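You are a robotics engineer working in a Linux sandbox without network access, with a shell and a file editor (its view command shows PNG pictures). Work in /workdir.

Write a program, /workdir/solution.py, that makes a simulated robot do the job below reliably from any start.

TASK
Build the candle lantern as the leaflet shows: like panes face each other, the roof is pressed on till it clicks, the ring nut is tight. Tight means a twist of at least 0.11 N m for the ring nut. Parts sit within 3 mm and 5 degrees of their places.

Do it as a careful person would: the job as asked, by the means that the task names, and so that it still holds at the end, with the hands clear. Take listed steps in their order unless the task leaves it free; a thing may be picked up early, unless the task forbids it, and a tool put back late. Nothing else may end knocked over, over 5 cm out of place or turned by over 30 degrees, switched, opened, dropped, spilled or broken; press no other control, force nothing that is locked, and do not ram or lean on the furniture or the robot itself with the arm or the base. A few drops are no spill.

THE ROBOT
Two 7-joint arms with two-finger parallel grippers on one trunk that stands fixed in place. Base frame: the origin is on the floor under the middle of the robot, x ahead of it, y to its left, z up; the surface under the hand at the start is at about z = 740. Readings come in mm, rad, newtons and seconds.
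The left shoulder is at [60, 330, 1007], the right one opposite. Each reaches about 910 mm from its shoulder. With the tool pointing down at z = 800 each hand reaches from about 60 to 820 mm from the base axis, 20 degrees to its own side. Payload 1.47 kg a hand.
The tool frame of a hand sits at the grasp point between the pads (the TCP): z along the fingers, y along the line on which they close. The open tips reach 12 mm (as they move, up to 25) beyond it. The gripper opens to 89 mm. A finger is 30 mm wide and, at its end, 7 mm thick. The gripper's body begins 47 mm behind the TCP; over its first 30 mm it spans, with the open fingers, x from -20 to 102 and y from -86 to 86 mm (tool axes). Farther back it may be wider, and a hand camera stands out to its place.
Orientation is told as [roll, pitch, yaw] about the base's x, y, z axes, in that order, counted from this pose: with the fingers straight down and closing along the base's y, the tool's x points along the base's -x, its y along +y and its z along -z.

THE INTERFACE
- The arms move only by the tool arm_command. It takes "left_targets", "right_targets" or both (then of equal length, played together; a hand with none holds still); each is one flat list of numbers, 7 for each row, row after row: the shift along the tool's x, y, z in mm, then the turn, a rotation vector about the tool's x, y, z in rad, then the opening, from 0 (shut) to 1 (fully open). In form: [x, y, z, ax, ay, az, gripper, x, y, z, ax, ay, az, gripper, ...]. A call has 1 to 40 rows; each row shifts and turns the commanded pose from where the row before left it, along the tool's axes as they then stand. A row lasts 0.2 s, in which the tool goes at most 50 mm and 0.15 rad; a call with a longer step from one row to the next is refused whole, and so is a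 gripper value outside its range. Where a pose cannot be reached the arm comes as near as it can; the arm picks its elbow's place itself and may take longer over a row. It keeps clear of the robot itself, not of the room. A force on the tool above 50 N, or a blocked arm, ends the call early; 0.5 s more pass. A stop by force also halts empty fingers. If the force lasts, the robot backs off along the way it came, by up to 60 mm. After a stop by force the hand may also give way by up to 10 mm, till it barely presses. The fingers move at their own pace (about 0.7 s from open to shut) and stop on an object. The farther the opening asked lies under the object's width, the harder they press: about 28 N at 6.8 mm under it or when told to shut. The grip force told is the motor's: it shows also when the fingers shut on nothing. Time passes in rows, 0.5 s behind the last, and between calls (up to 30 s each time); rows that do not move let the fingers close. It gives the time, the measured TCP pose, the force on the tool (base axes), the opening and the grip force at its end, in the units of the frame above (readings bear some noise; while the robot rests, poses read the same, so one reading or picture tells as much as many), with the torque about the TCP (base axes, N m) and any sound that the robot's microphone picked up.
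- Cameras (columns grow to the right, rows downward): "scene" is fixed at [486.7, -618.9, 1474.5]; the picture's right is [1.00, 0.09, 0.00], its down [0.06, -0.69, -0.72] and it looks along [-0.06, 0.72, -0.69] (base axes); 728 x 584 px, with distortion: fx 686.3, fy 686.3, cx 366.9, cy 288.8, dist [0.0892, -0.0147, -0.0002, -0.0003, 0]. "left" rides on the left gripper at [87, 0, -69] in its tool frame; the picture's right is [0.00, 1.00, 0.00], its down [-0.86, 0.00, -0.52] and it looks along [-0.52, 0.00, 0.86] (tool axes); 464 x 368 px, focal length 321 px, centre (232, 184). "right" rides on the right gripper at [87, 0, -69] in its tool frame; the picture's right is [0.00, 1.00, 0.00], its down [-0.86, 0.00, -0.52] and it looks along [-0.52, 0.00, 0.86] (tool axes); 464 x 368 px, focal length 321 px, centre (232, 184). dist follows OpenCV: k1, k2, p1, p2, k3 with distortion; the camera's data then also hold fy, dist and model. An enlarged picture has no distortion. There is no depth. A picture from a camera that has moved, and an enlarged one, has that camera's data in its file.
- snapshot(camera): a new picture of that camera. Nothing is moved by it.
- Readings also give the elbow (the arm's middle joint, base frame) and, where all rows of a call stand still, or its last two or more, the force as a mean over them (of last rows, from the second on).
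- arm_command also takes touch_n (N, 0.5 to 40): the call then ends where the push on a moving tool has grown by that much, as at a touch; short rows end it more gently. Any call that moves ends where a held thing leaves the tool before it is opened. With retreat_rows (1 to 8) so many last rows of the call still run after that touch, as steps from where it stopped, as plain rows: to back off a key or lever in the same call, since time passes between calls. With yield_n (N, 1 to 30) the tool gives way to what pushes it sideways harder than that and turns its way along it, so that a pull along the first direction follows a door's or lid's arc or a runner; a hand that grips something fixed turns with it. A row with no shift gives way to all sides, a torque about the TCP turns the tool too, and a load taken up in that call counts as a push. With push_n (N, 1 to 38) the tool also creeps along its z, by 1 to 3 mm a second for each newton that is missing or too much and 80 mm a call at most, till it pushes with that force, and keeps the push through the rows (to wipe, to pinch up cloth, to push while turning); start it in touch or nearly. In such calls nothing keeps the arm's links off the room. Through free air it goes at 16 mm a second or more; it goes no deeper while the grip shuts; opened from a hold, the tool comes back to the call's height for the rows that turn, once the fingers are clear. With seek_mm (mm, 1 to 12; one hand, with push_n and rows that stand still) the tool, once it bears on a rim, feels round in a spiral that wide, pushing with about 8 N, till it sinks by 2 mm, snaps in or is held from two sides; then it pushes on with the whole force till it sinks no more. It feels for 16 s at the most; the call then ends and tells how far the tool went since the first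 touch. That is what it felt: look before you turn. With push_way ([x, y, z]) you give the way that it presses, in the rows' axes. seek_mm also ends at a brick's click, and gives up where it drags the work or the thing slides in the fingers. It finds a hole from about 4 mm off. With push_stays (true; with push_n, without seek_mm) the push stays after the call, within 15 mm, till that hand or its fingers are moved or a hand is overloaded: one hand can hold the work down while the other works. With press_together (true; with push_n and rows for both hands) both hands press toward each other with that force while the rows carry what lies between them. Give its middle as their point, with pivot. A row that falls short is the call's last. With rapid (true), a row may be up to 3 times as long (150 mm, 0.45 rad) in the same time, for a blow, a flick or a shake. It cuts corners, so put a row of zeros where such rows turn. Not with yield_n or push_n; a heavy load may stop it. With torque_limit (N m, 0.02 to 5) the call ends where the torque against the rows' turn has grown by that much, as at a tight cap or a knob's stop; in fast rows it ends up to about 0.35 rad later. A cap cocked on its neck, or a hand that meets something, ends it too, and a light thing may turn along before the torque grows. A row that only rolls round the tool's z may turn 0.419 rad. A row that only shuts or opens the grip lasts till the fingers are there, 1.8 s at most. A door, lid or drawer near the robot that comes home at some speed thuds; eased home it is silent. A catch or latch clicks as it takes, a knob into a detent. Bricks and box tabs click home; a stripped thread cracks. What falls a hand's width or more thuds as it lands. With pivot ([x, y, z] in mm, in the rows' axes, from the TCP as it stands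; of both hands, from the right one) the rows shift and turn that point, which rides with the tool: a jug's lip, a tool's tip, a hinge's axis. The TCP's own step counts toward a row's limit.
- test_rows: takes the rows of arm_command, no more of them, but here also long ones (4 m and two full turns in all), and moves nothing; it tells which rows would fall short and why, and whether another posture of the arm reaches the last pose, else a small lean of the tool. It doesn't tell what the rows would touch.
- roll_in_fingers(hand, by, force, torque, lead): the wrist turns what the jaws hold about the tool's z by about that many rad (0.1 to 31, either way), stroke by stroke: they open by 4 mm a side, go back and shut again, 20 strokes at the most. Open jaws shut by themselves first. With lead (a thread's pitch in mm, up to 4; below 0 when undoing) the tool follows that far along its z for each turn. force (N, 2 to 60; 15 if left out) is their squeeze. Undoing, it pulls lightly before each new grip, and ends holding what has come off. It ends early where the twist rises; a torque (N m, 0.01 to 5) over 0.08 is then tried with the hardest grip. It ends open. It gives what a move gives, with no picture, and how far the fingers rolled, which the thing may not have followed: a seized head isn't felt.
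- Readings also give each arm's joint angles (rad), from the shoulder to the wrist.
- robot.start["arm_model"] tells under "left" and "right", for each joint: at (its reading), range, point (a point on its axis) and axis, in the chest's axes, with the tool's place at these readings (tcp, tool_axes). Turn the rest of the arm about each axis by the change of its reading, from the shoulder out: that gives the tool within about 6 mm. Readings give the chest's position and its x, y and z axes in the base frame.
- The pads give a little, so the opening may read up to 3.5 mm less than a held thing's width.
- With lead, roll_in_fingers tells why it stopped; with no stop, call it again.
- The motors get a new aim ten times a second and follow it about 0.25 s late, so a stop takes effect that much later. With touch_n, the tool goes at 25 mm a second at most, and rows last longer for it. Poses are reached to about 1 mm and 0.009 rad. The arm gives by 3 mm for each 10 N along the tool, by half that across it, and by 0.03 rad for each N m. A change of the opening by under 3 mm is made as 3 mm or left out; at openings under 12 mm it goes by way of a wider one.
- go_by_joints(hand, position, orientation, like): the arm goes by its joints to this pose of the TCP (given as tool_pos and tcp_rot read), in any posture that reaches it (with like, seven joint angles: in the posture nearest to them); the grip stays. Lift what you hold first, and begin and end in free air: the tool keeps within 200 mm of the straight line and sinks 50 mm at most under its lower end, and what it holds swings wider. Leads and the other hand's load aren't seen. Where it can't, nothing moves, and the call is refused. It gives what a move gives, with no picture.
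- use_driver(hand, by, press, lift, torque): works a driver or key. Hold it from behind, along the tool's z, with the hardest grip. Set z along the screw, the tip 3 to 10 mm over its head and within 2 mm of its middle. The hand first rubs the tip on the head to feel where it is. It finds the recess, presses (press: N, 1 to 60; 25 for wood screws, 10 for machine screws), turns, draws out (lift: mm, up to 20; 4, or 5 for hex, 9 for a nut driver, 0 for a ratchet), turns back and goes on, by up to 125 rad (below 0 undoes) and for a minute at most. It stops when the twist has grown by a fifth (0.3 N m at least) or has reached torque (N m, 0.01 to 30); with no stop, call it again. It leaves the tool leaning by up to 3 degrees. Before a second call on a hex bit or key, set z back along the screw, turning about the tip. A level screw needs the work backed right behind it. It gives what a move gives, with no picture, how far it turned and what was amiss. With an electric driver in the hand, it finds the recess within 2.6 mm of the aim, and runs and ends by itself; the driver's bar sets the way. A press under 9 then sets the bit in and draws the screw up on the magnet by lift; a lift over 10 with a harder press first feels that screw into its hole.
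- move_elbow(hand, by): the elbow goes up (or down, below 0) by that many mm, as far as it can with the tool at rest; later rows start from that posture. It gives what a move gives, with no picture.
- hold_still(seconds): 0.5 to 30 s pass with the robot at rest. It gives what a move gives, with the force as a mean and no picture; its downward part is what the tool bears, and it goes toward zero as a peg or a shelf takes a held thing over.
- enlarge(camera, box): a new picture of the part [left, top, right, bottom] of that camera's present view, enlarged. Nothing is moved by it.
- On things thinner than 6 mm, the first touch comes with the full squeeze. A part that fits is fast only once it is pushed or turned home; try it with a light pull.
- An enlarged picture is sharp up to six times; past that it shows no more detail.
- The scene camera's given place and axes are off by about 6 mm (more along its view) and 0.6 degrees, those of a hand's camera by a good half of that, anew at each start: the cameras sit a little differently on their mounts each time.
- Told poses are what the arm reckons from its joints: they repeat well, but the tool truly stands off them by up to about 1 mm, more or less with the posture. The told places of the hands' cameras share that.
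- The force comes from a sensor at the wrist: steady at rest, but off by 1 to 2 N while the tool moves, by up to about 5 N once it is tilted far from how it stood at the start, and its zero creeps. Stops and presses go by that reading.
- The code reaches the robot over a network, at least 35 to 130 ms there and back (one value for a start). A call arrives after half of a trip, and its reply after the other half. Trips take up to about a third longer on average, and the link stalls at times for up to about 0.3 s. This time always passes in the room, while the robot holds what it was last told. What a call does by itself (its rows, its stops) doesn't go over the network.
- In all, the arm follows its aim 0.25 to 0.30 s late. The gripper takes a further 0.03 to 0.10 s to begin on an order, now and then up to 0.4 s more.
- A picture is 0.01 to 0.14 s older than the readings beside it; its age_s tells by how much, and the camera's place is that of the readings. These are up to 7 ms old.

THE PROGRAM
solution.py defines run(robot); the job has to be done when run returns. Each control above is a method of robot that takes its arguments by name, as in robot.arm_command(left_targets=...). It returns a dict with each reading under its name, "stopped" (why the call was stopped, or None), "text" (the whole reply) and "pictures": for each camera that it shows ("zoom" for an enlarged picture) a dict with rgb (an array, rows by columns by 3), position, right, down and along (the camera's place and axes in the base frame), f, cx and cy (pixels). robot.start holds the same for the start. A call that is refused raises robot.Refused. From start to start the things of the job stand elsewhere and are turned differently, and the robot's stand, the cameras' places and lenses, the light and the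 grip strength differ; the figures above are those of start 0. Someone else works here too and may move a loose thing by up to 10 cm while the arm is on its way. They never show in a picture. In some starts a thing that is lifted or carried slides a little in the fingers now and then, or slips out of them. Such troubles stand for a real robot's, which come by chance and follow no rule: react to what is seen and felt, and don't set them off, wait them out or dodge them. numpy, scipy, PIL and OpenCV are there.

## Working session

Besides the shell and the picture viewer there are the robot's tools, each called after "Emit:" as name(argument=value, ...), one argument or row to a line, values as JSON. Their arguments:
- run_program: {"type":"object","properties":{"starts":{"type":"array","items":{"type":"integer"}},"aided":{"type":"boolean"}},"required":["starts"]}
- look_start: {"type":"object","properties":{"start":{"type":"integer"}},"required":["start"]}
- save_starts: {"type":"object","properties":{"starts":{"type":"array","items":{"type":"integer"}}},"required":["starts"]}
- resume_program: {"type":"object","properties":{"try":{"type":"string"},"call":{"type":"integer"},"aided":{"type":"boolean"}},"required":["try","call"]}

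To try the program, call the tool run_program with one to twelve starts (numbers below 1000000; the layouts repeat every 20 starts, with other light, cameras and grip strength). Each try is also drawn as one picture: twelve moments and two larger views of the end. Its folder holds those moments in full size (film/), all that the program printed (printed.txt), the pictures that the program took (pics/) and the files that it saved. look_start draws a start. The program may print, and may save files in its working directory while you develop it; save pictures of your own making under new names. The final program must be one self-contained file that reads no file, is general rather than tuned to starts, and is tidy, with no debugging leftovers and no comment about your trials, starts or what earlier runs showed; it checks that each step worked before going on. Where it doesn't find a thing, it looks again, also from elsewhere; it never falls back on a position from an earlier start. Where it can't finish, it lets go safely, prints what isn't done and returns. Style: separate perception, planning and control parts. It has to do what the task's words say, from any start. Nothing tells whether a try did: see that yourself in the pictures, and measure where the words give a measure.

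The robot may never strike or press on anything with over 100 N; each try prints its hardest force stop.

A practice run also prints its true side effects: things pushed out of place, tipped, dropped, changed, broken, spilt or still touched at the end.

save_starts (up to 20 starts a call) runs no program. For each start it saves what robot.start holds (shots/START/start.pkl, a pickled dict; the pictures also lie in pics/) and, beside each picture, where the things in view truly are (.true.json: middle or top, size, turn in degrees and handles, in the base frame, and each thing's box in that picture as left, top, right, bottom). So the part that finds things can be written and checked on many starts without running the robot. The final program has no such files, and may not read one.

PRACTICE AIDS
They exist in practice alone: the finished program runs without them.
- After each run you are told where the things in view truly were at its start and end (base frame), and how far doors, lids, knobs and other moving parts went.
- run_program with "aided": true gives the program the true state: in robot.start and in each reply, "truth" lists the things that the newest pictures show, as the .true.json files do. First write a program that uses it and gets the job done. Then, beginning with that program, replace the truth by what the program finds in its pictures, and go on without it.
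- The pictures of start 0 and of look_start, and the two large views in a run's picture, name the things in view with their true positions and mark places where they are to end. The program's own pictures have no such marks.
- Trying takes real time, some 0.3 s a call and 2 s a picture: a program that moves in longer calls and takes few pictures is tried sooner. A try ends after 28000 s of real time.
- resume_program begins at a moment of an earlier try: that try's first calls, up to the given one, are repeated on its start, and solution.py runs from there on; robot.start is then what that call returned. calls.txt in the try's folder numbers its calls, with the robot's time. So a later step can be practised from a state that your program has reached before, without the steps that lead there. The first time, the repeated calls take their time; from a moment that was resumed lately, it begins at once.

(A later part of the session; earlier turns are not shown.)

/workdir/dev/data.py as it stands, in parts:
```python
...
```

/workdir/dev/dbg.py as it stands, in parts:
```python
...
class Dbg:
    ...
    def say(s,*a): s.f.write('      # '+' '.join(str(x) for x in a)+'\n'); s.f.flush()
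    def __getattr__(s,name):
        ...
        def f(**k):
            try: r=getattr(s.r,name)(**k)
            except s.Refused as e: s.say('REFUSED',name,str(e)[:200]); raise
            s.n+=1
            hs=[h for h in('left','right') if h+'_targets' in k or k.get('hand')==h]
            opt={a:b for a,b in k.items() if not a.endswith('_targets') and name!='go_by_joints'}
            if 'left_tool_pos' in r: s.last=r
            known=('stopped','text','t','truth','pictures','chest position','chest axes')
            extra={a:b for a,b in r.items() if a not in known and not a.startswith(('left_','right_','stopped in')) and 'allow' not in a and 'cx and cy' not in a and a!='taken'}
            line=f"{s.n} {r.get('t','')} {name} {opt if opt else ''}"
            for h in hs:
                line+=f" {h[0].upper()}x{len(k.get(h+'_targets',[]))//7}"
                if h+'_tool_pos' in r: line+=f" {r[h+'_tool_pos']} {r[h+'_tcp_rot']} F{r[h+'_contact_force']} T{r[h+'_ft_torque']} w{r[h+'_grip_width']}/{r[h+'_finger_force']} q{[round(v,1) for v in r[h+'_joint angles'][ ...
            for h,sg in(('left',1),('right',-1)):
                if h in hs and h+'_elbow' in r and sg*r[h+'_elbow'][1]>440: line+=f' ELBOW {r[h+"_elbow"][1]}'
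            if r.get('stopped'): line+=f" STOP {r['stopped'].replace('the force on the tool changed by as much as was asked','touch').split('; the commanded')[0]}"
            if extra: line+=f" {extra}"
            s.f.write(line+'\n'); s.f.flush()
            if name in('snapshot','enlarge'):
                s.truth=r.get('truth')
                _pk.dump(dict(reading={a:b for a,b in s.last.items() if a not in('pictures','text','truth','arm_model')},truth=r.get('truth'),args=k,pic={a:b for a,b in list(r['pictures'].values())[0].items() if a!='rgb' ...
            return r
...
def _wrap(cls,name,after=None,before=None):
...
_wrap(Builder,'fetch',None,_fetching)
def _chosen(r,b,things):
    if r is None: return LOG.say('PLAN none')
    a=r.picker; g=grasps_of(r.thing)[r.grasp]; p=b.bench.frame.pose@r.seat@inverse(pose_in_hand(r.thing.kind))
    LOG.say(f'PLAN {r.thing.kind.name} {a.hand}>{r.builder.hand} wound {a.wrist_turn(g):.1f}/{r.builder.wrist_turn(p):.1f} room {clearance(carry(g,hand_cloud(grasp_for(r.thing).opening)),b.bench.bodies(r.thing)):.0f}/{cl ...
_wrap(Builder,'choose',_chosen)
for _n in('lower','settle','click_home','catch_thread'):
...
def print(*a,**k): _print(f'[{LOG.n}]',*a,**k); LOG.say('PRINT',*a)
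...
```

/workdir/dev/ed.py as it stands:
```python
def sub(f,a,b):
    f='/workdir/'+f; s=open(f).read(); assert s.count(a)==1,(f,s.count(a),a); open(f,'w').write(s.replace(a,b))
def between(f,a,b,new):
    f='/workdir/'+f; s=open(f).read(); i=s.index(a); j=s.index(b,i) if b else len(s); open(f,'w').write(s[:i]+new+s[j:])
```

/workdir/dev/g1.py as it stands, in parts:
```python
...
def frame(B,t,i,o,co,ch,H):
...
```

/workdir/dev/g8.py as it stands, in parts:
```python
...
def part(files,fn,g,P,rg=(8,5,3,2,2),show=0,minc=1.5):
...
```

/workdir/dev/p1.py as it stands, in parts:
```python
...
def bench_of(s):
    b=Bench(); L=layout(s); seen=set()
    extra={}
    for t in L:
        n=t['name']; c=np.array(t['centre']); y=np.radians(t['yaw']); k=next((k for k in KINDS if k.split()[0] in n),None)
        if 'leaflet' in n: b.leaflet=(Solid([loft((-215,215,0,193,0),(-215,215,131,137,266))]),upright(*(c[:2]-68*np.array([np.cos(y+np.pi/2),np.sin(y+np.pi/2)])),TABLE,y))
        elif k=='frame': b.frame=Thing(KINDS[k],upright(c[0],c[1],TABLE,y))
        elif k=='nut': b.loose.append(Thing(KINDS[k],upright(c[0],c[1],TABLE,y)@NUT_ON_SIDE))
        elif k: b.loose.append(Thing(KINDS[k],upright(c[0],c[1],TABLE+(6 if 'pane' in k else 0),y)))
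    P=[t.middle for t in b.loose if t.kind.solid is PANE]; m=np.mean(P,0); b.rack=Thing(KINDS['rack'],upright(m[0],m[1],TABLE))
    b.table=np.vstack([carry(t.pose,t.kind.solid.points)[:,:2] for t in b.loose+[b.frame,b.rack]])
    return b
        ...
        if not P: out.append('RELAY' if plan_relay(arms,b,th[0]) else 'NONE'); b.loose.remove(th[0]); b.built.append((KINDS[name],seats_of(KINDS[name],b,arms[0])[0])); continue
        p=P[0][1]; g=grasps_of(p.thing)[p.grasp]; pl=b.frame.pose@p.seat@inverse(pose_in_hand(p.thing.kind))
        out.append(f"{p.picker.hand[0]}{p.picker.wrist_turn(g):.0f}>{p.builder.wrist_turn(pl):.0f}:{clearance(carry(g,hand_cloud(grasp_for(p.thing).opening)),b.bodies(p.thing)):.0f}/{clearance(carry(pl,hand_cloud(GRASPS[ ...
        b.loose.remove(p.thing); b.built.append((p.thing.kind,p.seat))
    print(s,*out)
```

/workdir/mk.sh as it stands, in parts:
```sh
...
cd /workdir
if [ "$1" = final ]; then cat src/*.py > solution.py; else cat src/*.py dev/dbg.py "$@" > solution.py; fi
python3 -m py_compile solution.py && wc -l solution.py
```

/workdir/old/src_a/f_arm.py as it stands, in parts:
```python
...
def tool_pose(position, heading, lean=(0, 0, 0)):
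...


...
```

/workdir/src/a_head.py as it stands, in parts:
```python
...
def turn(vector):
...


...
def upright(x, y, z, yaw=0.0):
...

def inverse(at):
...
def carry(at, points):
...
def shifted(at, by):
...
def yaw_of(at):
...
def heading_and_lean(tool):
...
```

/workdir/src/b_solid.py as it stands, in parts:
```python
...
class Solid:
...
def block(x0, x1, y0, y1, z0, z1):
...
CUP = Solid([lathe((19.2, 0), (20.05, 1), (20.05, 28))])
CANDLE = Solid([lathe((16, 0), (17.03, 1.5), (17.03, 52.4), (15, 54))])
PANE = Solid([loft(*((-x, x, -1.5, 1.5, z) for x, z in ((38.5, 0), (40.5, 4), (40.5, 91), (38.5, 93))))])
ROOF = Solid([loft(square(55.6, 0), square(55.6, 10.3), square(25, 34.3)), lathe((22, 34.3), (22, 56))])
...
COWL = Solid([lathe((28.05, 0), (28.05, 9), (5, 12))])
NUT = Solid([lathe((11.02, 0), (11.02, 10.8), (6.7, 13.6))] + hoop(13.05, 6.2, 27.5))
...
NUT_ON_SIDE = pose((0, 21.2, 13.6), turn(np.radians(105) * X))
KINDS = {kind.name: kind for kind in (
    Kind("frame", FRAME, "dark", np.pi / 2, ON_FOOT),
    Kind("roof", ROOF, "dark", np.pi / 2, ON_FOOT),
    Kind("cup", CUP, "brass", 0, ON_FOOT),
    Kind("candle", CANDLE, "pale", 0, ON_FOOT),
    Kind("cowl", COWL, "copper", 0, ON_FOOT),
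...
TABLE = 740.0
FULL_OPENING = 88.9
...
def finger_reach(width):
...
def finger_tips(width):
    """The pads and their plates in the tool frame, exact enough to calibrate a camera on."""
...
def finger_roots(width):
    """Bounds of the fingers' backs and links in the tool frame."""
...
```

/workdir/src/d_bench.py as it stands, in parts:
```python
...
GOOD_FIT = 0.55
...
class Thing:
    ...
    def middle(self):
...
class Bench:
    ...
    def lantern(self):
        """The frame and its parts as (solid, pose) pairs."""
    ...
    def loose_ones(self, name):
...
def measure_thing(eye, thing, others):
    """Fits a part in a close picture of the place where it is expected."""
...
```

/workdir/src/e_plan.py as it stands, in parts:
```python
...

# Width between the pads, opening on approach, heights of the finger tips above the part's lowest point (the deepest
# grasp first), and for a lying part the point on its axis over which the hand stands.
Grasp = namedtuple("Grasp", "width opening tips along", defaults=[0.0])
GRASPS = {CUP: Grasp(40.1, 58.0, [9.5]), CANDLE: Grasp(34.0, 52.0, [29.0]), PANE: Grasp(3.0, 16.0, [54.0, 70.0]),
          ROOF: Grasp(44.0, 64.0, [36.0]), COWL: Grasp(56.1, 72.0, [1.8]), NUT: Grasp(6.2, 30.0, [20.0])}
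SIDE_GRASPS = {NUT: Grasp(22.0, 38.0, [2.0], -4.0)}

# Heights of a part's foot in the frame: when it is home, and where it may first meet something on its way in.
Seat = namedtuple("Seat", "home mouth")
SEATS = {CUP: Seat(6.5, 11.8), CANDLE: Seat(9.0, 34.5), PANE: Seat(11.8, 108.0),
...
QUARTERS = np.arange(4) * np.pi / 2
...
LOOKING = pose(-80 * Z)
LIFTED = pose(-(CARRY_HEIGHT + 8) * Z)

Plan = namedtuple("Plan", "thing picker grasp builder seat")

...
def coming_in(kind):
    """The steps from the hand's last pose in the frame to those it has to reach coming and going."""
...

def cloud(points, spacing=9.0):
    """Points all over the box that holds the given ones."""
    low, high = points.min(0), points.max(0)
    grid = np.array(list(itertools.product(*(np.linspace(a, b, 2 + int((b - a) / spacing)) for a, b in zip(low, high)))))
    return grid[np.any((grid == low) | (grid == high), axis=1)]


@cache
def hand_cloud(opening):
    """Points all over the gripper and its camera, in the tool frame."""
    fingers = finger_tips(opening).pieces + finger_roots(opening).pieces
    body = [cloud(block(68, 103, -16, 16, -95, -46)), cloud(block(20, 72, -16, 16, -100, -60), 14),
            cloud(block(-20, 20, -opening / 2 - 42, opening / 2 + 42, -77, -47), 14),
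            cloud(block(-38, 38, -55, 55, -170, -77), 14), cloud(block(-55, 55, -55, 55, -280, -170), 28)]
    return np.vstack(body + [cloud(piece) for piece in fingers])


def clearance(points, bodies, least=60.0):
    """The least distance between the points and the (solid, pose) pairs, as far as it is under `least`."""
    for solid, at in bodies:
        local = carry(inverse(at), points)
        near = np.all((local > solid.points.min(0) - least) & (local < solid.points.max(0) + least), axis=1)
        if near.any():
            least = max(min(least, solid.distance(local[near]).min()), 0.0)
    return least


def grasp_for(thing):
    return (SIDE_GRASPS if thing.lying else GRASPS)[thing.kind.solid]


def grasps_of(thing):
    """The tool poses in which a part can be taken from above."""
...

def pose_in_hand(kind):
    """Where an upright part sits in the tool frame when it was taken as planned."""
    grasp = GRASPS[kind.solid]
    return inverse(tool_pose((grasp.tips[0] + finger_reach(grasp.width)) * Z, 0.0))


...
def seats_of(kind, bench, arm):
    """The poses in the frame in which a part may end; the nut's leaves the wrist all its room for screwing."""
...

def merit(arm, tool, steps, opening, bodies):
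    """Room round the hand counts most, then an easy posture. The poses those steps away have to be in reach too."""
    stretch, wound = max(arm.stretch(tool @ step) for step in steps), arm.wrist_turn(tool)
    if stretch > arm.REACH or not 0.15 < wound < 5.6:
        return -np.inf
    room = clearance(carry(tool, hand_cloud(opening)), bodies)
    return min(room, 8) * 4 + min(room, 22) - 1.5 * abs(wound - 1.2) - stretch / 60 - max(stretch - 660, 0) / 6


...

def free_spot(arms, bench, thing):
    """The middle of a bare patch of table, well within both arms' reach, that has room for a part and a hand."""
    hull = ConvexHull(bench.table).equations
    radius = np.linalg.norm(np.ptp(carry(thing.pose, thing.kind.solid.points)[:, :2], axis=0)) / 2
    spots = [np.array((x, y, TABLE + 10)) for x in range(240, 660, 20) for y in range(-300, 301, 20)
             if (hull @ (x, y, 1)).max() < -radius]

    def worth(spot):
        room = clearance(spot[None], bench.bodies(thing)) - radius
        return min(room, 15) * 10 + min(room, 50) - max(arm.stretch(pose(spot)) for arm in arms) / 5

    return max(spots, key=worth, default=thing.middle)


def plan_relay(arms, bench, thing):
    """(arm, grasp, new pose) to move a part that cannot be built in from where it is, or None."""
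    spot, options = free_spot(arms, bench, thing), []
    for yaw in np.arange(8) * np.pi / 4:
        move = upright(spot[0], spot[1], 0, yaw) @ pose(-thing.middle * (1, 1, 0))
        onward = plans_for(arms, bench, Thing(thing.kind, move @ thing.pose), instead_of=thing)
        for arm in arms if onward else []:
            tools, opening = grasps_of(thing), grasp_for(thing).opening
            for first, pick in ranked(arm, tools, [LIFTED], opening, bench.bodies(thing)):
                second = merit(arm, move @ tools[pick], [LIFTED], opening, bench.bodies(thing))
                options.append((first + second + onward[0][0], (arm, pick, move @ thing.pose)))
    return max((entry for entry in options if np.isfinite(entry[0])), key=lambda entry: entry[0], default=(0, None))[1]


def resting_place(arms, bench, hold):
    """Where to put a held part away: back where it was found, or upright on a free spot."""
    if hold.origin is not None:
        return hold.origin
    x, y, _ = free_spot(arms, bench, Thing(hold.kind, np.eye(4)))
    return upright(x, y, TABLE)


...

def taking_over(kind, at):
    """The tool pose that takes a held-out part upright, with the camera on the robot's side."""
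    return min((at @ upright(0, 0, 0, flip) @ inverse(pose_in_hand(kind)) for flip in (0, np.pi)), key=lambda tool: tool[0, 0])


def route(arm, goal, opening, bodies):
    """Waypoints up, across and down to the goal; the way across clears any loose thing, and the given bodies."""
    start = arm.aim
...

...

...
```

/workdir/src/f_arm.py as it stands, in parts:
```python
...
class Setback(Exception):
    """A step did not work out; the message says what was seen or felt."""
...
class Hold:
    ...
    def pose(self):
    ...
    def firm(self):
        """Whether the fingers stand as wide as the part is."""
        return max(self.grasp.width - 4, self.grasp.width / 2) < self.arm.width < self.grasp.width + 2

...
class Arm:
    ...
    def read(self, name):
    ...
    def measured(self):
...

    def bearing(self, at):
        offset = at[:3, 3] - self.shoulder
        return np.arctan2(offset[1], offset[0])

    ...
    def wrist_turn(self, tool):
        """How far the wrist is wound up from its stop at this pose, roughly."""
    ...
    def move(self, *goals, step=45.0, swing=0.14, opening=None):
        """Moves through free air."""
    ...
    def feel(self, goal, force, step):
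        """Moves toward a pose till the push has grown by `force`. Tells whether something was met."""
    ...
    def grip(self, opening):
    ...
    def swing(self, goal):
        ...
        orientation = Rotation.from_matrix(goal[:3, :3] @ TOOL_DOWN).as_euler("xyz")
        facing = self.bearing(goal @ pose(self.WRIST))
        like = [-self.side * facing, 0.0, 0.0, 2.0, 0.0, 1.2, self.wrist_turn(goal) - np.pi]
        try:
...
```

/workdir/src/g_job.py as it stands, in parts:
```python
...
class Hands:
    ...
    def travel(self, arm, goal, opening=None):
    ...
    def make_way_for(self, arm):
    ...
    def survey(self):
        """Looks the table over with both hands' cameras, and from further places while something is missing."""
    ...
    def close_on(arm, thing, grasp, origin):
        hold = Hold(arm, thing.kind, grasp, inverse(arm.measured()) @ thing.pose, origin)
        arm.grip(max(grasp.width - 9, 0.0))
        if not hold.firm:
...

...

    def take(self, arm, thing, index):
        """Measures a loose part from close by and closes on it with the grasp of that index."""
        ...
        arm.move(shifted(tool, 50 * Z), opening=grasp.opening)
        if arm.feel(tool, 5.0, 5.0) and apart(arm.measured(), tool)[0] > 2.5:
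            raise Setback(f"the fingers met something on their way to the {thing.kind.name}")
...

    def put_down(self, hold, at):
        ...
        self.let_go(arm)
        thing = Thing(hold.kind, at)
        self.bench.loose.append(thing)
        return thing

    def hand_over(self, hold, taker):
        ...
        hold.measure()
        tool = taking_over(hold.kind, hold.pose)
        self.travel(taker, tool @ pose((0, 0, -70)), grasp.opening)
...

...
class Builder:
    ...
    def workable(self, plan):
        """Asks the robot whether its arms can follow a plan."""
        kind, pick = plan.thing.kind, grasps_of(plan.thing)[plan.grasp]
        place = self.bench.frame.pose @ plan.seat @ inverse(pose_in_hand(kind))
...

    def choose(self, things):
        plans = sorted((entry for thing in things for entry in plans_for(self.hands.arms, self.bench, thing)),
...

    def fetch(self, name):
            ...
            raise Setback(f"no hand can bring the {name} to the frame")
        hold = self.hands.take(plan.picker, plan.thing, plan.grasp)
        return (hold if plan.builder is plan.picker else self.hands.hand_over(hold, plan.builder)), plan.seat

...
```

```bash
cd /workdir && cat > dev/p2.py <<'EOF'
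__name__='x'
exec(open('/workdir/dev/p1.py').read())
for s in range(20):
    b=bench_of(s); nut=b.loose_ones('nut')[0]
    mid=carry(NUT_ON_SIDE,NUT.middle); nut.pose=nut.pose@inverse(NUT_ON_SIDE)@pose((-mid[0],-mid[1],0))@NUT_ON_SIDE
    b.loose=[nut]; b.built=[(KINDS['roof'],pose(100*Z))]
    g=grasps_of(nut)[0]; out=[]
    for name,body in (('frame',b.lantern()),('rack',[b.rack.body]),('leaf',[b.leaflet])):
        out.append(f"{name} {clearance(carry(g,hand_cloud(38.)),body):.0f}/{clearance(carry(g@pose(axes=turn(np.pi*Z)),hand_cloud(38.)),body):.0f}")
    print(s,nut.middle.round(0),'frame',b.frame.middle.round(0),'head %.1f'%heading_and_lean(g)[0],*out)
EOF
python3 dev/p2.py
```

```text
0 [ 303. -190.  748.] frame [506.  11. 794.] head -0.9 frame 60/60 rack 60/60 leaf 60/60
1 [ 445. -314.  748.] frame [ 435. -139.  794.] head -1.2 frame 32/60 rack 60/60 leaf 60/60Traceback (most recent call last):
  File "/workdir/dev/p2.py", line 9, in <module>
    out.append(f"{name} {clearance(carry(g,hand_cloud(38.)),body):.0f}/{clearance(carry(g@pose(axes=turn(np.pi*Z)),hand_cloud(38.)),body):.0f}")
                         ~~~~~~~~~^^^^^^^^^^^^^^^^^^^^^^^^^^^^^^^
  File "<string>", line 876, in clearance
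TypeError: cannot unpack non-iterable NoneType object
```

```bash
cd /workdir && sed -i "s/('leaf',\[b.leaflet\])/('leaf',[b.leaflet] if b.leaflet else [])/" dev/p2.py && python3 dev/p2.py; grep -n "NUT_ON_SIDE" src/*.py
```

```text
0 [ 303. -190.  748.] frame [506.  11. 794.] head -0.9 frame 60/60 rack 60/60 leaf 60/60
1 [ 445. -314.  748.] frame [ 435. -139.  794.] head -1.2 frame 32/60 rack 60/60 leaf 60/60
2 [417.  91. 748.] frame [617.  29. 794.] head 2.5 frame 60/60 rack 27/27 leaf 60/60
3 [ 498. -322.  748.] frame [574. -33. 794.] head -0.4 frame 60/60 rack 60/60 leaf 60/60
4 [331.  19. 748.] frame [455.  30. 794.] head 1.0 frame 0/0 rack 60/49 leaf 60/60
5 [588.  90. 748.] frame [362.  71. 794.] head -0.9 frame 60/60 rack 49/60 leaf 60/60
6 [237. 160. 748.] frame [443. -34. 794.] head -1.6 frame 60/60 rack 60/60 leaf 60/60
7 [302. -39. 748.] frame [531. 140. 794.] head -3.1 frame 60/60 rack 60/60 leaf 60/60
8 [413. -41. 748.] frame [542. 101. 794.] head 0.5 frame 33/11 rack 60/60 leaf 60/60
9 [ 493. -219.  748.] frame [471. 151. 794.] head -1.5 frame 60/60 rack 60/60 leaf 60/60
10 [ 470. -283.  748.] frame [335. -62. 794.] head -2.6 frame 60/60 rack 60/60 leaf 60/60
11 [ 253. -217.  748.] frame [479. -18. 794.] head 2.6 frame 60/60 rack 60/60 leaf 60/60
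12 [491. -83. 748.] frame [626. 151. 794.] head -0.2 frame 60/60 rack 60/60 leaf 60/60
13 [ 443. -289.  748.] frame [545. -22. 794.] head 1.8 frame 60/60 rack 60/60 leaf 60/60
14 [542. -88. 748.] frame [461.  28. 794.] head 3.0 frame 0/0 rack 60/60 leaf 60/60
15 [ 311. -255.  748.] frame [509.  82. 794.] head 0.5 frame 60/60 rack 60/60 leaf 60/60
16 [ 313. -261.  748.] frame [553. -12. 794.] head 1.0 frame 60/60 rack 60/60 leaf 60/60
17 [384.  88. 748.] frame [502.  75. 794.] head 1.1 frame 0/0 rack 31/31 leaf 60/60
18 [471.  59. 748.] frame [387. -58. 794.] head -0.6 frame 7/7 rack 23/23 leaf 60/60
19 [ 330. -166.  748.] frame [ 437. -159.  794.] head -0.3 frame 0/0 rack 60/60 leaf 60/60
src/b_solid.py:71:NUT_ON_SIDE = pose((0, 21.2, 13.6), turn(np.radians(105) * X))
src/b_solid.py:78:    Kind("nut", NUT, "brass", 2 * np.pi, NUT_ON_SIDE),
```

```bash
cd /workdir && ls runs | tr '\n' ' '; echo; for f in runs/*/log.txt; do grep -H -E "left the tool|thud" $f | sed -E 's/ T\[.*STOP/ STOP/; s/log.txt//; s/runs.//' | cut -c1-230; done
```

```text
002_start14 003_start14 004_start14 004_start15 004_start8 005_start0 005_start1 005_start2 005_start3 005_start4 005_start5 005_start6 005_start7 005_start8 005_start9 006_start0 007_start0 007_start1 007_start4 008_start0 008_start1 008_start4 008_start6 009_start0 010_start0 010_start1 010_start4 010_start6 011_start1 012_start1 013_start1 014_start1 015_start1 016_start4 016_start6 017_start0 017_start4 017_start6 018_start1 018_start12 018_start16 018_start6 019_start16 020_start16 021_start1 021_start13 021_start2 021_start3 022_start1 
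006_start0/:32 41.7 arm_command  Lx12 [506.6, 10.0, 905.3] [-0.005, 0.002, 0.583] F[0.1, 0.1, 0.1] STOP stopped in row 12 (left hand): the held thing left the tool; the commanded pose is now the measured one {'heard': 'thud', 'sto
006_start0/:<run_path>.Setback: the left hand was stopped on its way (stopped in row 12 (left hand): the held thing left the tool; the commanded pose is now the measured one)
007_start0/:232 253.8 arm_command  Lx2 [502.0, 5.4, 938.8] [-0.003, 0.004, 0.581] F[0.1, -0.1, 0.2] T[0.01, 0.0, -0.02] w69.6/0.1 q7 -1.888 {'heard': 'thud'}
016_start4/:36 47.5 arm_command  Rx13 [505.3, -65.4, 911.7] [0.002, 0.001, -0.318] F[0.4, 0.0, 0.6] STOP stopped in row 8 (right hand): the held thing left the tool {'heard': 'thud'}
016_start4/:64 85.9 arm_command  Rx13 [453.4, 30.8, 909.5] [-0.002, -0.003, -0.407] F[0.3, 0.2, 0.2] STOP stopped in row 13 (right hand): the held thing left the tool {'heard': 'thud'}
016_start6/:143 229.3 arm_command  Lx13 [425.3, 182.4, 955.6] [0.0, 0.0, 0.002] F[-0.3, -0.1, -1.2] STOP stopped in row 5 (left hand): the held thing left the tool
017_start4/:129 141.8 arm_command  Rx37 [347.8, -155.2, 845.5] [0.0, 0.003, -1.297] F[0.2, 0.0, 0.2] STOP stopped in row 8 (right hand): the held thing left the tool
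018_start16/:120 182.1 arm_command  Rx16 [472.4, 133.9, 944.6] [-0.004, 0.0, -0.002] F[-0.8, 0.0, -0.2] STOP stopped in row 5 (right hand): the held thing left the tool
021_start13/:125 188.5 arm_command  Rx18 [523.0, 82.0, 947.4] [0.002, -0.004, -0.002] F[0.4, -0.1, 0.8] STOP stopped in row 5 (right hand): the held thing left the tool
```

```bash
cd /workdir && cp -r src old/src_c && cat > /tmp/e1.py <<'EOF'
exec(open('/workdir/dev/ed.py').read())
f='src/e_plan.py'
between(f,'# Width between the pads','# Heights of a part',
'''# Width between the pads, opening on approach, heights of the finger tips above the part's lowest point (the deepest
# grasp first), for a lying part the point on its axis over which the hand stands, by how much the width may turn
# out less, and, once one is chosen, the tool's pose in the part's frame.
Grasp = namedtuple("Grasp", "width opening tips along give on_part", defaults=[0.0, 4.0, None])
GRASPS = {CUP: Grasp(40.1, 58.0, [9.5]), CANDLE: Grasp(34.0, 52.0, [29.0]), PANE: Grasp(3.0, 16.0, [54.0, 70.0], give=1.5),
          ROOF: Grasp(44.0, 64.0, [36.0]), COWL: Grasp(56.1, 72.0, [1.8]), NUT: Grasp(6.2, 30.0, [20.0], give=3.0)}
SIDE_GRASPS = {NUT: Grasp(22.0, 38.0, [2.0], -4.0)}

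''')
sub(f,'"thing picker grasp builder seat")','"thing picker grasp builder seat room")')
between(f,'@cache\ndef hand_cloud','def clearance',
'''def hand_pieces(opening):
    """Bounds of the fingers, the gripper's body, its camera and the wrist, in the tool frame."""
    return finger_tips(opening).pieces + finger_roots(opening).pieces + [
        block(-20, 20, -opening / 2 - 42, opening / 2 + 42, -77, -47), block(20, 72, -16, 16, -100, -60),
        block(68, 103, -16, 16, -95, -46), block(-38, 38, -55, 55, -170, -77), block(-55, 55, -55, 55, -280, -170)]


@cache
def hand_cloud(opening):
    return np.vstack([cloud(piece) for piece in hand_pieces(opening)])


''')
between(f,'def cloud(','def hand_pieces',
'''def cloud(points):
    """Points all over the box that holds the given ones."""
    low, high = points.min(0), points.max(0)
    spacing = max(9.0, (high - low).min() / 5)
    grid = np.array(list(itertools.product(*(np.linspace(a, b, 2 + int((b - a) / spacing)) for a, b in zip(low, high)))))
    return grid[np.any((grid == low) | (grid == high), axis=1)]


''')
between(f,'def grasp_for(','def pose_in_hand',
'''def from_above(thing, grasp, point, heading, tips):
    """The grasp with the hand straight over a point, at that heading and with its tips that high on the part."""
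    lowest = carry(thing.pose, thing.kind.solid.points)[:, 2].min()
    tool = tool_pose((point[0], point[1], lowest + tips + finger_reach(grasp.width)), heading)
    return grasp._replace(on_part=inverse(thing.pose) @ tool)


def grasps_of(thing):
    """The grasps after which a part can be built in. A lying one gets its top on the camera's side."""
    grasp, axis = (SIDE_GRASPS if thing.lying else GRASPS)[thing.kind.solid], thing.pose[:3, 2]
    headings = ([np.arctan2(-axis[1], -axis[0])] if thing.lying else
                yaw_of(thing.pose) + np.arange(0, 2 * np.pi, thing.kind.symmetry or np.pi / 12))
    return [from_above(thing, grasp, thing.pose[:3, 3] + grasp.along * axis, heading, tips)
            for tips in grasp.tips for heading in headings]


def rough_grasps_of(thing):
    """Grasps from any side that will do to move a lying part, which may turn as the fingers close."""
    points, grasps = carry(thing.pose, thing.kind.solid.points), []
    usual = SIDE_GRASPS[thing.kind.solid]
    for heading in np.arange(0, 2 * np.pi, np.pi / 12):
        seen = points @ turn(heading * Z)
        width, middle = np.ptp(seen[:, 1]).round(), turn(heading * Z) @ (seen.min(0) + seen.max(0)) / 2
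        grasp = Grasp(width, width + 14, usual.tips, give=width - usual.width + 4)
        grasps += [from_above(thing, grasp, middle, heading, usual.tips[0])] if grasp.opening < FULL_OPENING else []
    return grasps


''')
between(f,'def merit(','def free_spot',
'''def room_for(tool, opening, bodies):
    return clearance(carry(tool, hand_cloud(opening)), bodies)


def merit(arm, tool, steps, opening, bodies):
    """Room round the hand counts most, then an easy posture. The poses those steps away have to be in reach too."""
    stretch, wound = max(arm.stretch(tool @ step) for step in steps), arm.wrist_turn(tool)
    if stretch > arm.REACH or not 0.15 < wound < 5.6:
        return -np.inf
    room = room_for(tool, opening, bodies)
    return min(room, 8) * 4 + min(room, 22) - 1.5 * abs(wound - 1.2) - stretch / 60 - max(stretch - 660, 0) / 6


def best_of(options):
    """The few best of some (merit, option) pairs, without those that are out of reach."""
    return sorted((entry for entry in options if np.isfinite(entry[0])), key=lambda entry: -entry[0])[:3]


def picks_for(arm, thing, grasps, bodies):
    """(merit, grasp) for the best ways in which an arm takes a part; a deeper grasp counts for more."""
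    tools = [thing.pose @ grasp.on_part for grasp in grasps]
    deepest = min(tool[2, 3] for tool in tools)
    return best_of((merit(arm, tool, [LIFTED], grasp.opening, bodies) - (tool[2, 3] - deepest), grasp)
                   for tool, grasp in zip(tools, grasps))


def plans_for(arms, bench, thing, instead_of=None):
    """(merit, plan) for the ways to build a part in, best first. A lying part changes hands to get upright."""
    kind, plans = thing.kind, []
    bodies, surroundings = bench.bodies(thing, instead_of), bench.surroundings(thing, instead_of)
    for picker, other in (arms, arms[::-1]):
        builder = other if thing.lying else picker
        places = best_of((merit(builder, bench.frame.pose @ seat @ inverse(pose_in_hand(kind)), coming_in(kind),
                                GRASPS[kind.solid].opening, surroundings), seat) for seat in seats_of(kind, bench, builder))
        for first, grasp in picks_for(picker, thing, grasps_of(thing), bodies):
            room = room_for(thing.pose @ grasp.on_part, grasp.opening, bodies)
            plans += [(first + second, Plan(thing, picker, grasp, builder, seat, room)) for second, seat in places]
    return sorted(plans, key=lambda entry: -entry[0])


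''')
between(f,'def plan_relay(','def resting_place',
'''def plan_relay(arms, bench, thing):
    """(arm, grasp, new pose) to move a part that cannot well be built in from where it is, or None."""
    grasps = grasps_of(thing) + (rough_grasps_of(thing) if thing.lying else [])
    spot, bodies, options = free_spot(arms, bench, thing), bench.bodies(thing), []
    picks = [(arm, *pick) for arm in arms for pick in picks_for(arm, thing, grasps, bodies)]
    for yaw in np.arange(8) * np.pi / 4:
        at = upright(spot[0], spot[1], 0, yaw) @ pose(-thing.middle * (1, 1, 0)) @ thing.pose
        for onward, _ in plans_for(arms, bench, Thing(thing.kind, at), instead_of=thing)[:1]:
            options += [(first + merit(arm, at @ grasp.on_part, [LIFTED], grasp.opening, bodies) + onward, (arm, grasp, at))
                        for arm, first, grasp in picks]
    return next((relay for _, relay in best_of(options)), None)


''')
between(f,'def taking_over(','def route(',
'''def taking_over(taker, hold):
    """The tool pose that takes a held-out part upright, clear of the hand that holds it."""
    kind = hold.kind
    giver = [(Solid([piece]), hold.arm.measured()) for piece in hand_pieces(hold.grasp.width)]
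    tools = [hold.pose @ upright(0, 0, 0, yaw) @ inverse(pose_in_hand(kind)) for yaw in QUARTERS[::2 if kind.symmetry else 1]]
    return max(tools, key=lambda tool: merit(taker, tool, [LOOKING], GRASPS[kind.solid].opening, giver))


''')
f='src/f_arm.py'
sub(f,'''        return max(self.grasp.width - 4, self.grasp.width / 2) < self.arm.width < self.grasp.width + 2''','''        return -self.grasp.give < self.arm.width - self.grasp.width < 2''')
sub(f,'''    def bearing(self, at):
        offset = at[:3, 3] - self.shoulder
''','''    def bearing(self, tool):
        """The direction from the shoulder to the wrist, seen from above."""
        offset = carry(tool, self.WRIST) - self.shoulder
''')
sub(f,'''        facing = self.bearing(goal @ pose(self.WRIST))
        like = [-self.side * facing, 0.0''','''        like = [-self.side * self.bearing(goal), 0.0''')
f='src/g_job.py'
sub(f,'arm.grip(max(grasp.width - 9, 0.0))','arm.grip(max(grasp.width - grasp.give - 5, 0.0))')
between(f,'    def take(','        if arm.feel(tool, 5.0',
'''    def take(self, arm, thing, grasp):
        """Measures a loose part from close by and closes on it."""
        aside = 30 if thing.kind.solid is PANE and not thing.lying else 0
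        self.travel(arm, thing.pose @ grasp.on_part @ LOOKING @ pose(aside * Y), FULL_OPENING if aside else max(grasp.opening, 55))
        fit = measure_thing(arm.eye, thing, self.bench.bodies(thing))
        if fit.quality < GOOD_FIT:
            raise Setback(f"the {thing.kind.name} is not seen where it was")
        thing.pose = fit.pose
        tool = thing.pose @ grasp.on_part
        arm.move(shifted(tool, 50 * Z), opening=grasp.opening)
''')
sub(f,'''        thing = Thing(hold.kind, at)
        self.bench.loose.append(thing)
        return thing
''','''        self.bench.loose.append(Thing(hold.kind, at))
''')
sub(f,'tool = taking_over(hold.kind, hold.pose)','tool = taking_over(taker, hold)')
sub(f,'kind, pick = plan.thing.kind, grasps_of(plan.thing)[plan.grasp]','kind, pick = plan.thing.kind, plan.thing.pose @ plan.grasp.on_part')
between(f,'    def choose(','        hold = self.hands.take(plan.picker',
'''    def choose(self, name):
        """The best plan for a part of that name that the arms can follow, or None."""
        things = self.bench.loose_ones(name)
        if not things or not self.bench.frame:
            raise Setback(f"the {'frame' if things else name} is not found")
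        plans = sorted((entry for thing in things for entry in plans_for(self.hands.arms, self.bench, thing)),
                       key=lambda entry: -entry[0])
        return next((plan for _, plan in plans[:12] if self.workable(plan)), None)

    def bring_into_the_open(self, thing):
        """Moves a part to a free spot, if that can be done; a pane cannot be stood on the table."""
        relay = (thing.lying or thing.kind.solid is not PANE) and plan_relay(self.hands.arms, self.bench, thing)
        if relay:
            arm, grasp, at = relay
            self.hands.make_way_for(arm)
            self.hands.put_down(self.hands.take(arm, thing, grasp), at)
            self.hands.survey()

    def fetch(self, name):
        """Gets a part of that name upright into a hand that reaches the frame. Returns the hold and its seat."""
        plan = self.choose(name)
        if plan is None or plan.room < 5:
            self.bring_into_the_open(plan.thing if plan else self.bench.loose_ones(name)[0])
            plan = self.choose(name)
        if plan is None:
            raise Setback(f"no hand can bring the {name} to the frame")
''')
f='dev/dbg.py'
between(f,'def _chosen','_wrap(Builder,\'choose\'','''def _chosen(r,b,things):
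    if r is None: return LOG.say('PLAN none')
    a=r.picker; g=r.thing.pose@r.grasp.on_part; p=b.bench.frame.pose@r.seat@inverse(pose_in_hand(r.thing.kind))
    LOG.say(f'PLAN {r.thing.kind.name} {a.hand}>{r.builder.hand} wound {a.wrist_turn(g):.1f}/{r.builder.wrist_turn(p):.1f} room {r.room:.0f}/{room_for(p,GRASPS[r.thing.kind.solid].opening,b.bench.surroundings(r.thing)):.0f}')
''')
sub(f,"sg*r[h+'_elbow'][1]>440","sg*r[h+'_elbow'][1]>480")
f='dev/p1.py'
sub(f,"elif k=='nut': b.loose.append(Thing(KINDS[k],upright(c[0],c[1],TABLE,y)@NUT_ON_SIDE))","elif k=='nut': b.loose.append(Thing(KINDS[k],upright(c[0],c[1],TABLE,y)@pose(-carry(NUT_ON_SIDE,NUT.middle)*(1,1,0))@NUT_ON_SIDE))")
between(f,"        p=P[0][1]","        b.loose.remove(p.thing)",'''        p=P[0][1]; g=p.thing.pose@p.grasp.on_part; pl=b.frame.pose@p.seat@inverse(pose_in_hand(p.thing.kind))
        out.append(f"{p.picker.hand[0]}{p.picker.wrist_turn(g):.0f}>{p.builder.wrist_turn(pl):.0f}:{p.room:.0f}/{room_for(pl,GRASPS[p.thing.kind.solid].opening,b.surroundings(p.thing)):.0f}"+('^' if 'pane' in name and g[2,3]>835 else ''))
        if p.room<5 and 'pane' not in name:
            a,gr,at=plan_relay(arms,b,p.thing); out.append(f"[{a.hand} w{gr.width} room {room_for(p.thing.pose@gr.on_part,gr.opening,b.bodies(p.thing)):.0f} to {at[:2,3].round()}]")
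''')
EOF
python3 /tmp/e1.py && ./mk.sh && time python3 dev/p1.py
```

```text
1747 solution.py
cup room in frame 6.3
candle room in frame 6.4
orange pane room in frame 12.9
roof room in frame 30.4
0 l1>1:11/43 l1>1:37/52 l0>1:8/30 l3>1:36/60 l0>3:8/60 l0>3:16/52 l2>1:49/60 r1>2:28/60 r1>5:60/60
1 l0>1:14/57 r1>2:25/60 l0>1:8/60 r1>3:8/60 r1>2:8/60 r1>2:36/60 r2>2:48/60 r1>2:42/60 r1>5:32/60
2 l4>2:24/51 l1>2:60/59 l3>2:8/60 l3>2:8/60 l0>3:8/60 l0>0:36/60 r1>1:60/60 l0>2:23/60 r5>5:27/60
3 l3>2:13/54 r1>1:56/43 l0>2:8/60 l0>2:8/60 l0>0:8/18 r1>1:6/60 r2>1:37/60 r1>2:55/60 r0>5:60/60
4 r1>1:33/28 l1>2:59/43 l0>2:8/41 l3>2:36/60 l0>0:8/60 l0>3:14/41^ r1>1:60/60 r1>1:60/60 l2>1:0/60 [left w45.0 room 10 to [315.  41.]]
5 l1>1:42/40 l3>1:30/45 l3>0:8/38 l3>1:8/60 l0>2:8/60 l0>2:29/60 r1>1:42/60 r1>1:26/60 r1>5:49/60
6 l1>1:13/39 l5>1:18/44 l0>2:8/60 l0>2:8/60 l1>1:8/41 l0>1:36/60 r2>1:53/60 r1>1:60/60 l6>1:60/60
7 l1>2:29/35 l1>2:55/40 l3>2:8/41 l3>2:8/60 l3>0:8/60 l0>3:4/41^ l1>2:59/60 l1>2:17/60 r4>5:60/60
8 l0>0:24/43 l1>0:23/60 l3>2:8/60 l3>2:8/60 l0>0:8/48 l3>1:36/60 r1>1:40/60 l1>2:49/60 r0>5:33/60
9 l5>2:11/38 l0>2:20/41 l3>2:8/44 l3>2:8/42 l3>1:8/60 l0>0:3/41^ l1>0:60/60 l1>2:46/60 r2>5:60/60
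10 r1>1:37/48 r3>1:22/53 l0>1:8/52 l0>1:8/60 r1>2:8/60 r1>2:36/60 r2>1:60/60 r5>2:21/60 r3>5:60/60
11 l1>1:17/27 l5>1:13/30 l0>1:8/60 l0>1:8/14 l0>2:8/60 l1>2:15/58^ r2>1:60/60 r1>2:30/60 l4>1:60/60
12 l3>2:24/35 l1>2:55/39 l3>2:8/41 l3>2:8/45 l3>0:8/60 l0>0:3/41^ RELAY l1>2:44/60 r1>5:60/60
13 l1>1:60/30 l1>1:60/33 l0>2:8/60 l0>2:8/59 l0>1:8/60 l0>1:15/41^ r2>0:60/60 r1>2:24/60 r5>5:60/60
14 l1>1:25/54 l2>1:24/60 l3>1:8/55 l3>1:8/59 l0>2:8/60 l0>2:36/60 r1>1:60/60 l1>1:21/60 l4>1:0/60 [left w45.0 room 25 to [339. -97.]]
15 l1>2:45/45 l0>2:7/51 l3>2:8/51 l3>2:8/60 l0>0:8/57 l0>0:9/41^ l2>2:53/60 l1>2:60/60 l2>1:60/60
16 r1>0:54/24 l1>1:9/27 l0>3:8/60 l0>2:8/50 l1>1:8/41 l0>1:36/60 r1>2:51/60 r1>2:32/60 l2>1:60/60
17 l0>1:22/31 l1>1:36/38 l3>1:8/60 l3>1:8/17 l0>3:8/60 l0>3:15/41^ r1>2:60/60 r1>2:60/60 l2>1:0/60 [left w45.0 room 4 to [350.  19.]]
18 l1>1:38/60 l0>1:27/60 l0>1:8/60 l3>1:36/60 l0>3:8/60 l0>2:36/60 r0>1:60/60 l2>1:23/60 r1>5:4/60 [right w45.0 room 15 to [332.  77.]]
19 l1>1:27/55 r1>0:60/60 l0>1:8/60 r1>0:8/60 r1>2:8/36 r1>2:36/60 r2>0:60/60 r2>2:27/60 l1>1:0/60 [right w35.0 room 9 to [280.  -7.]]
real	0m7.154s
user	0m7.137s
sys	0m0.112s
```

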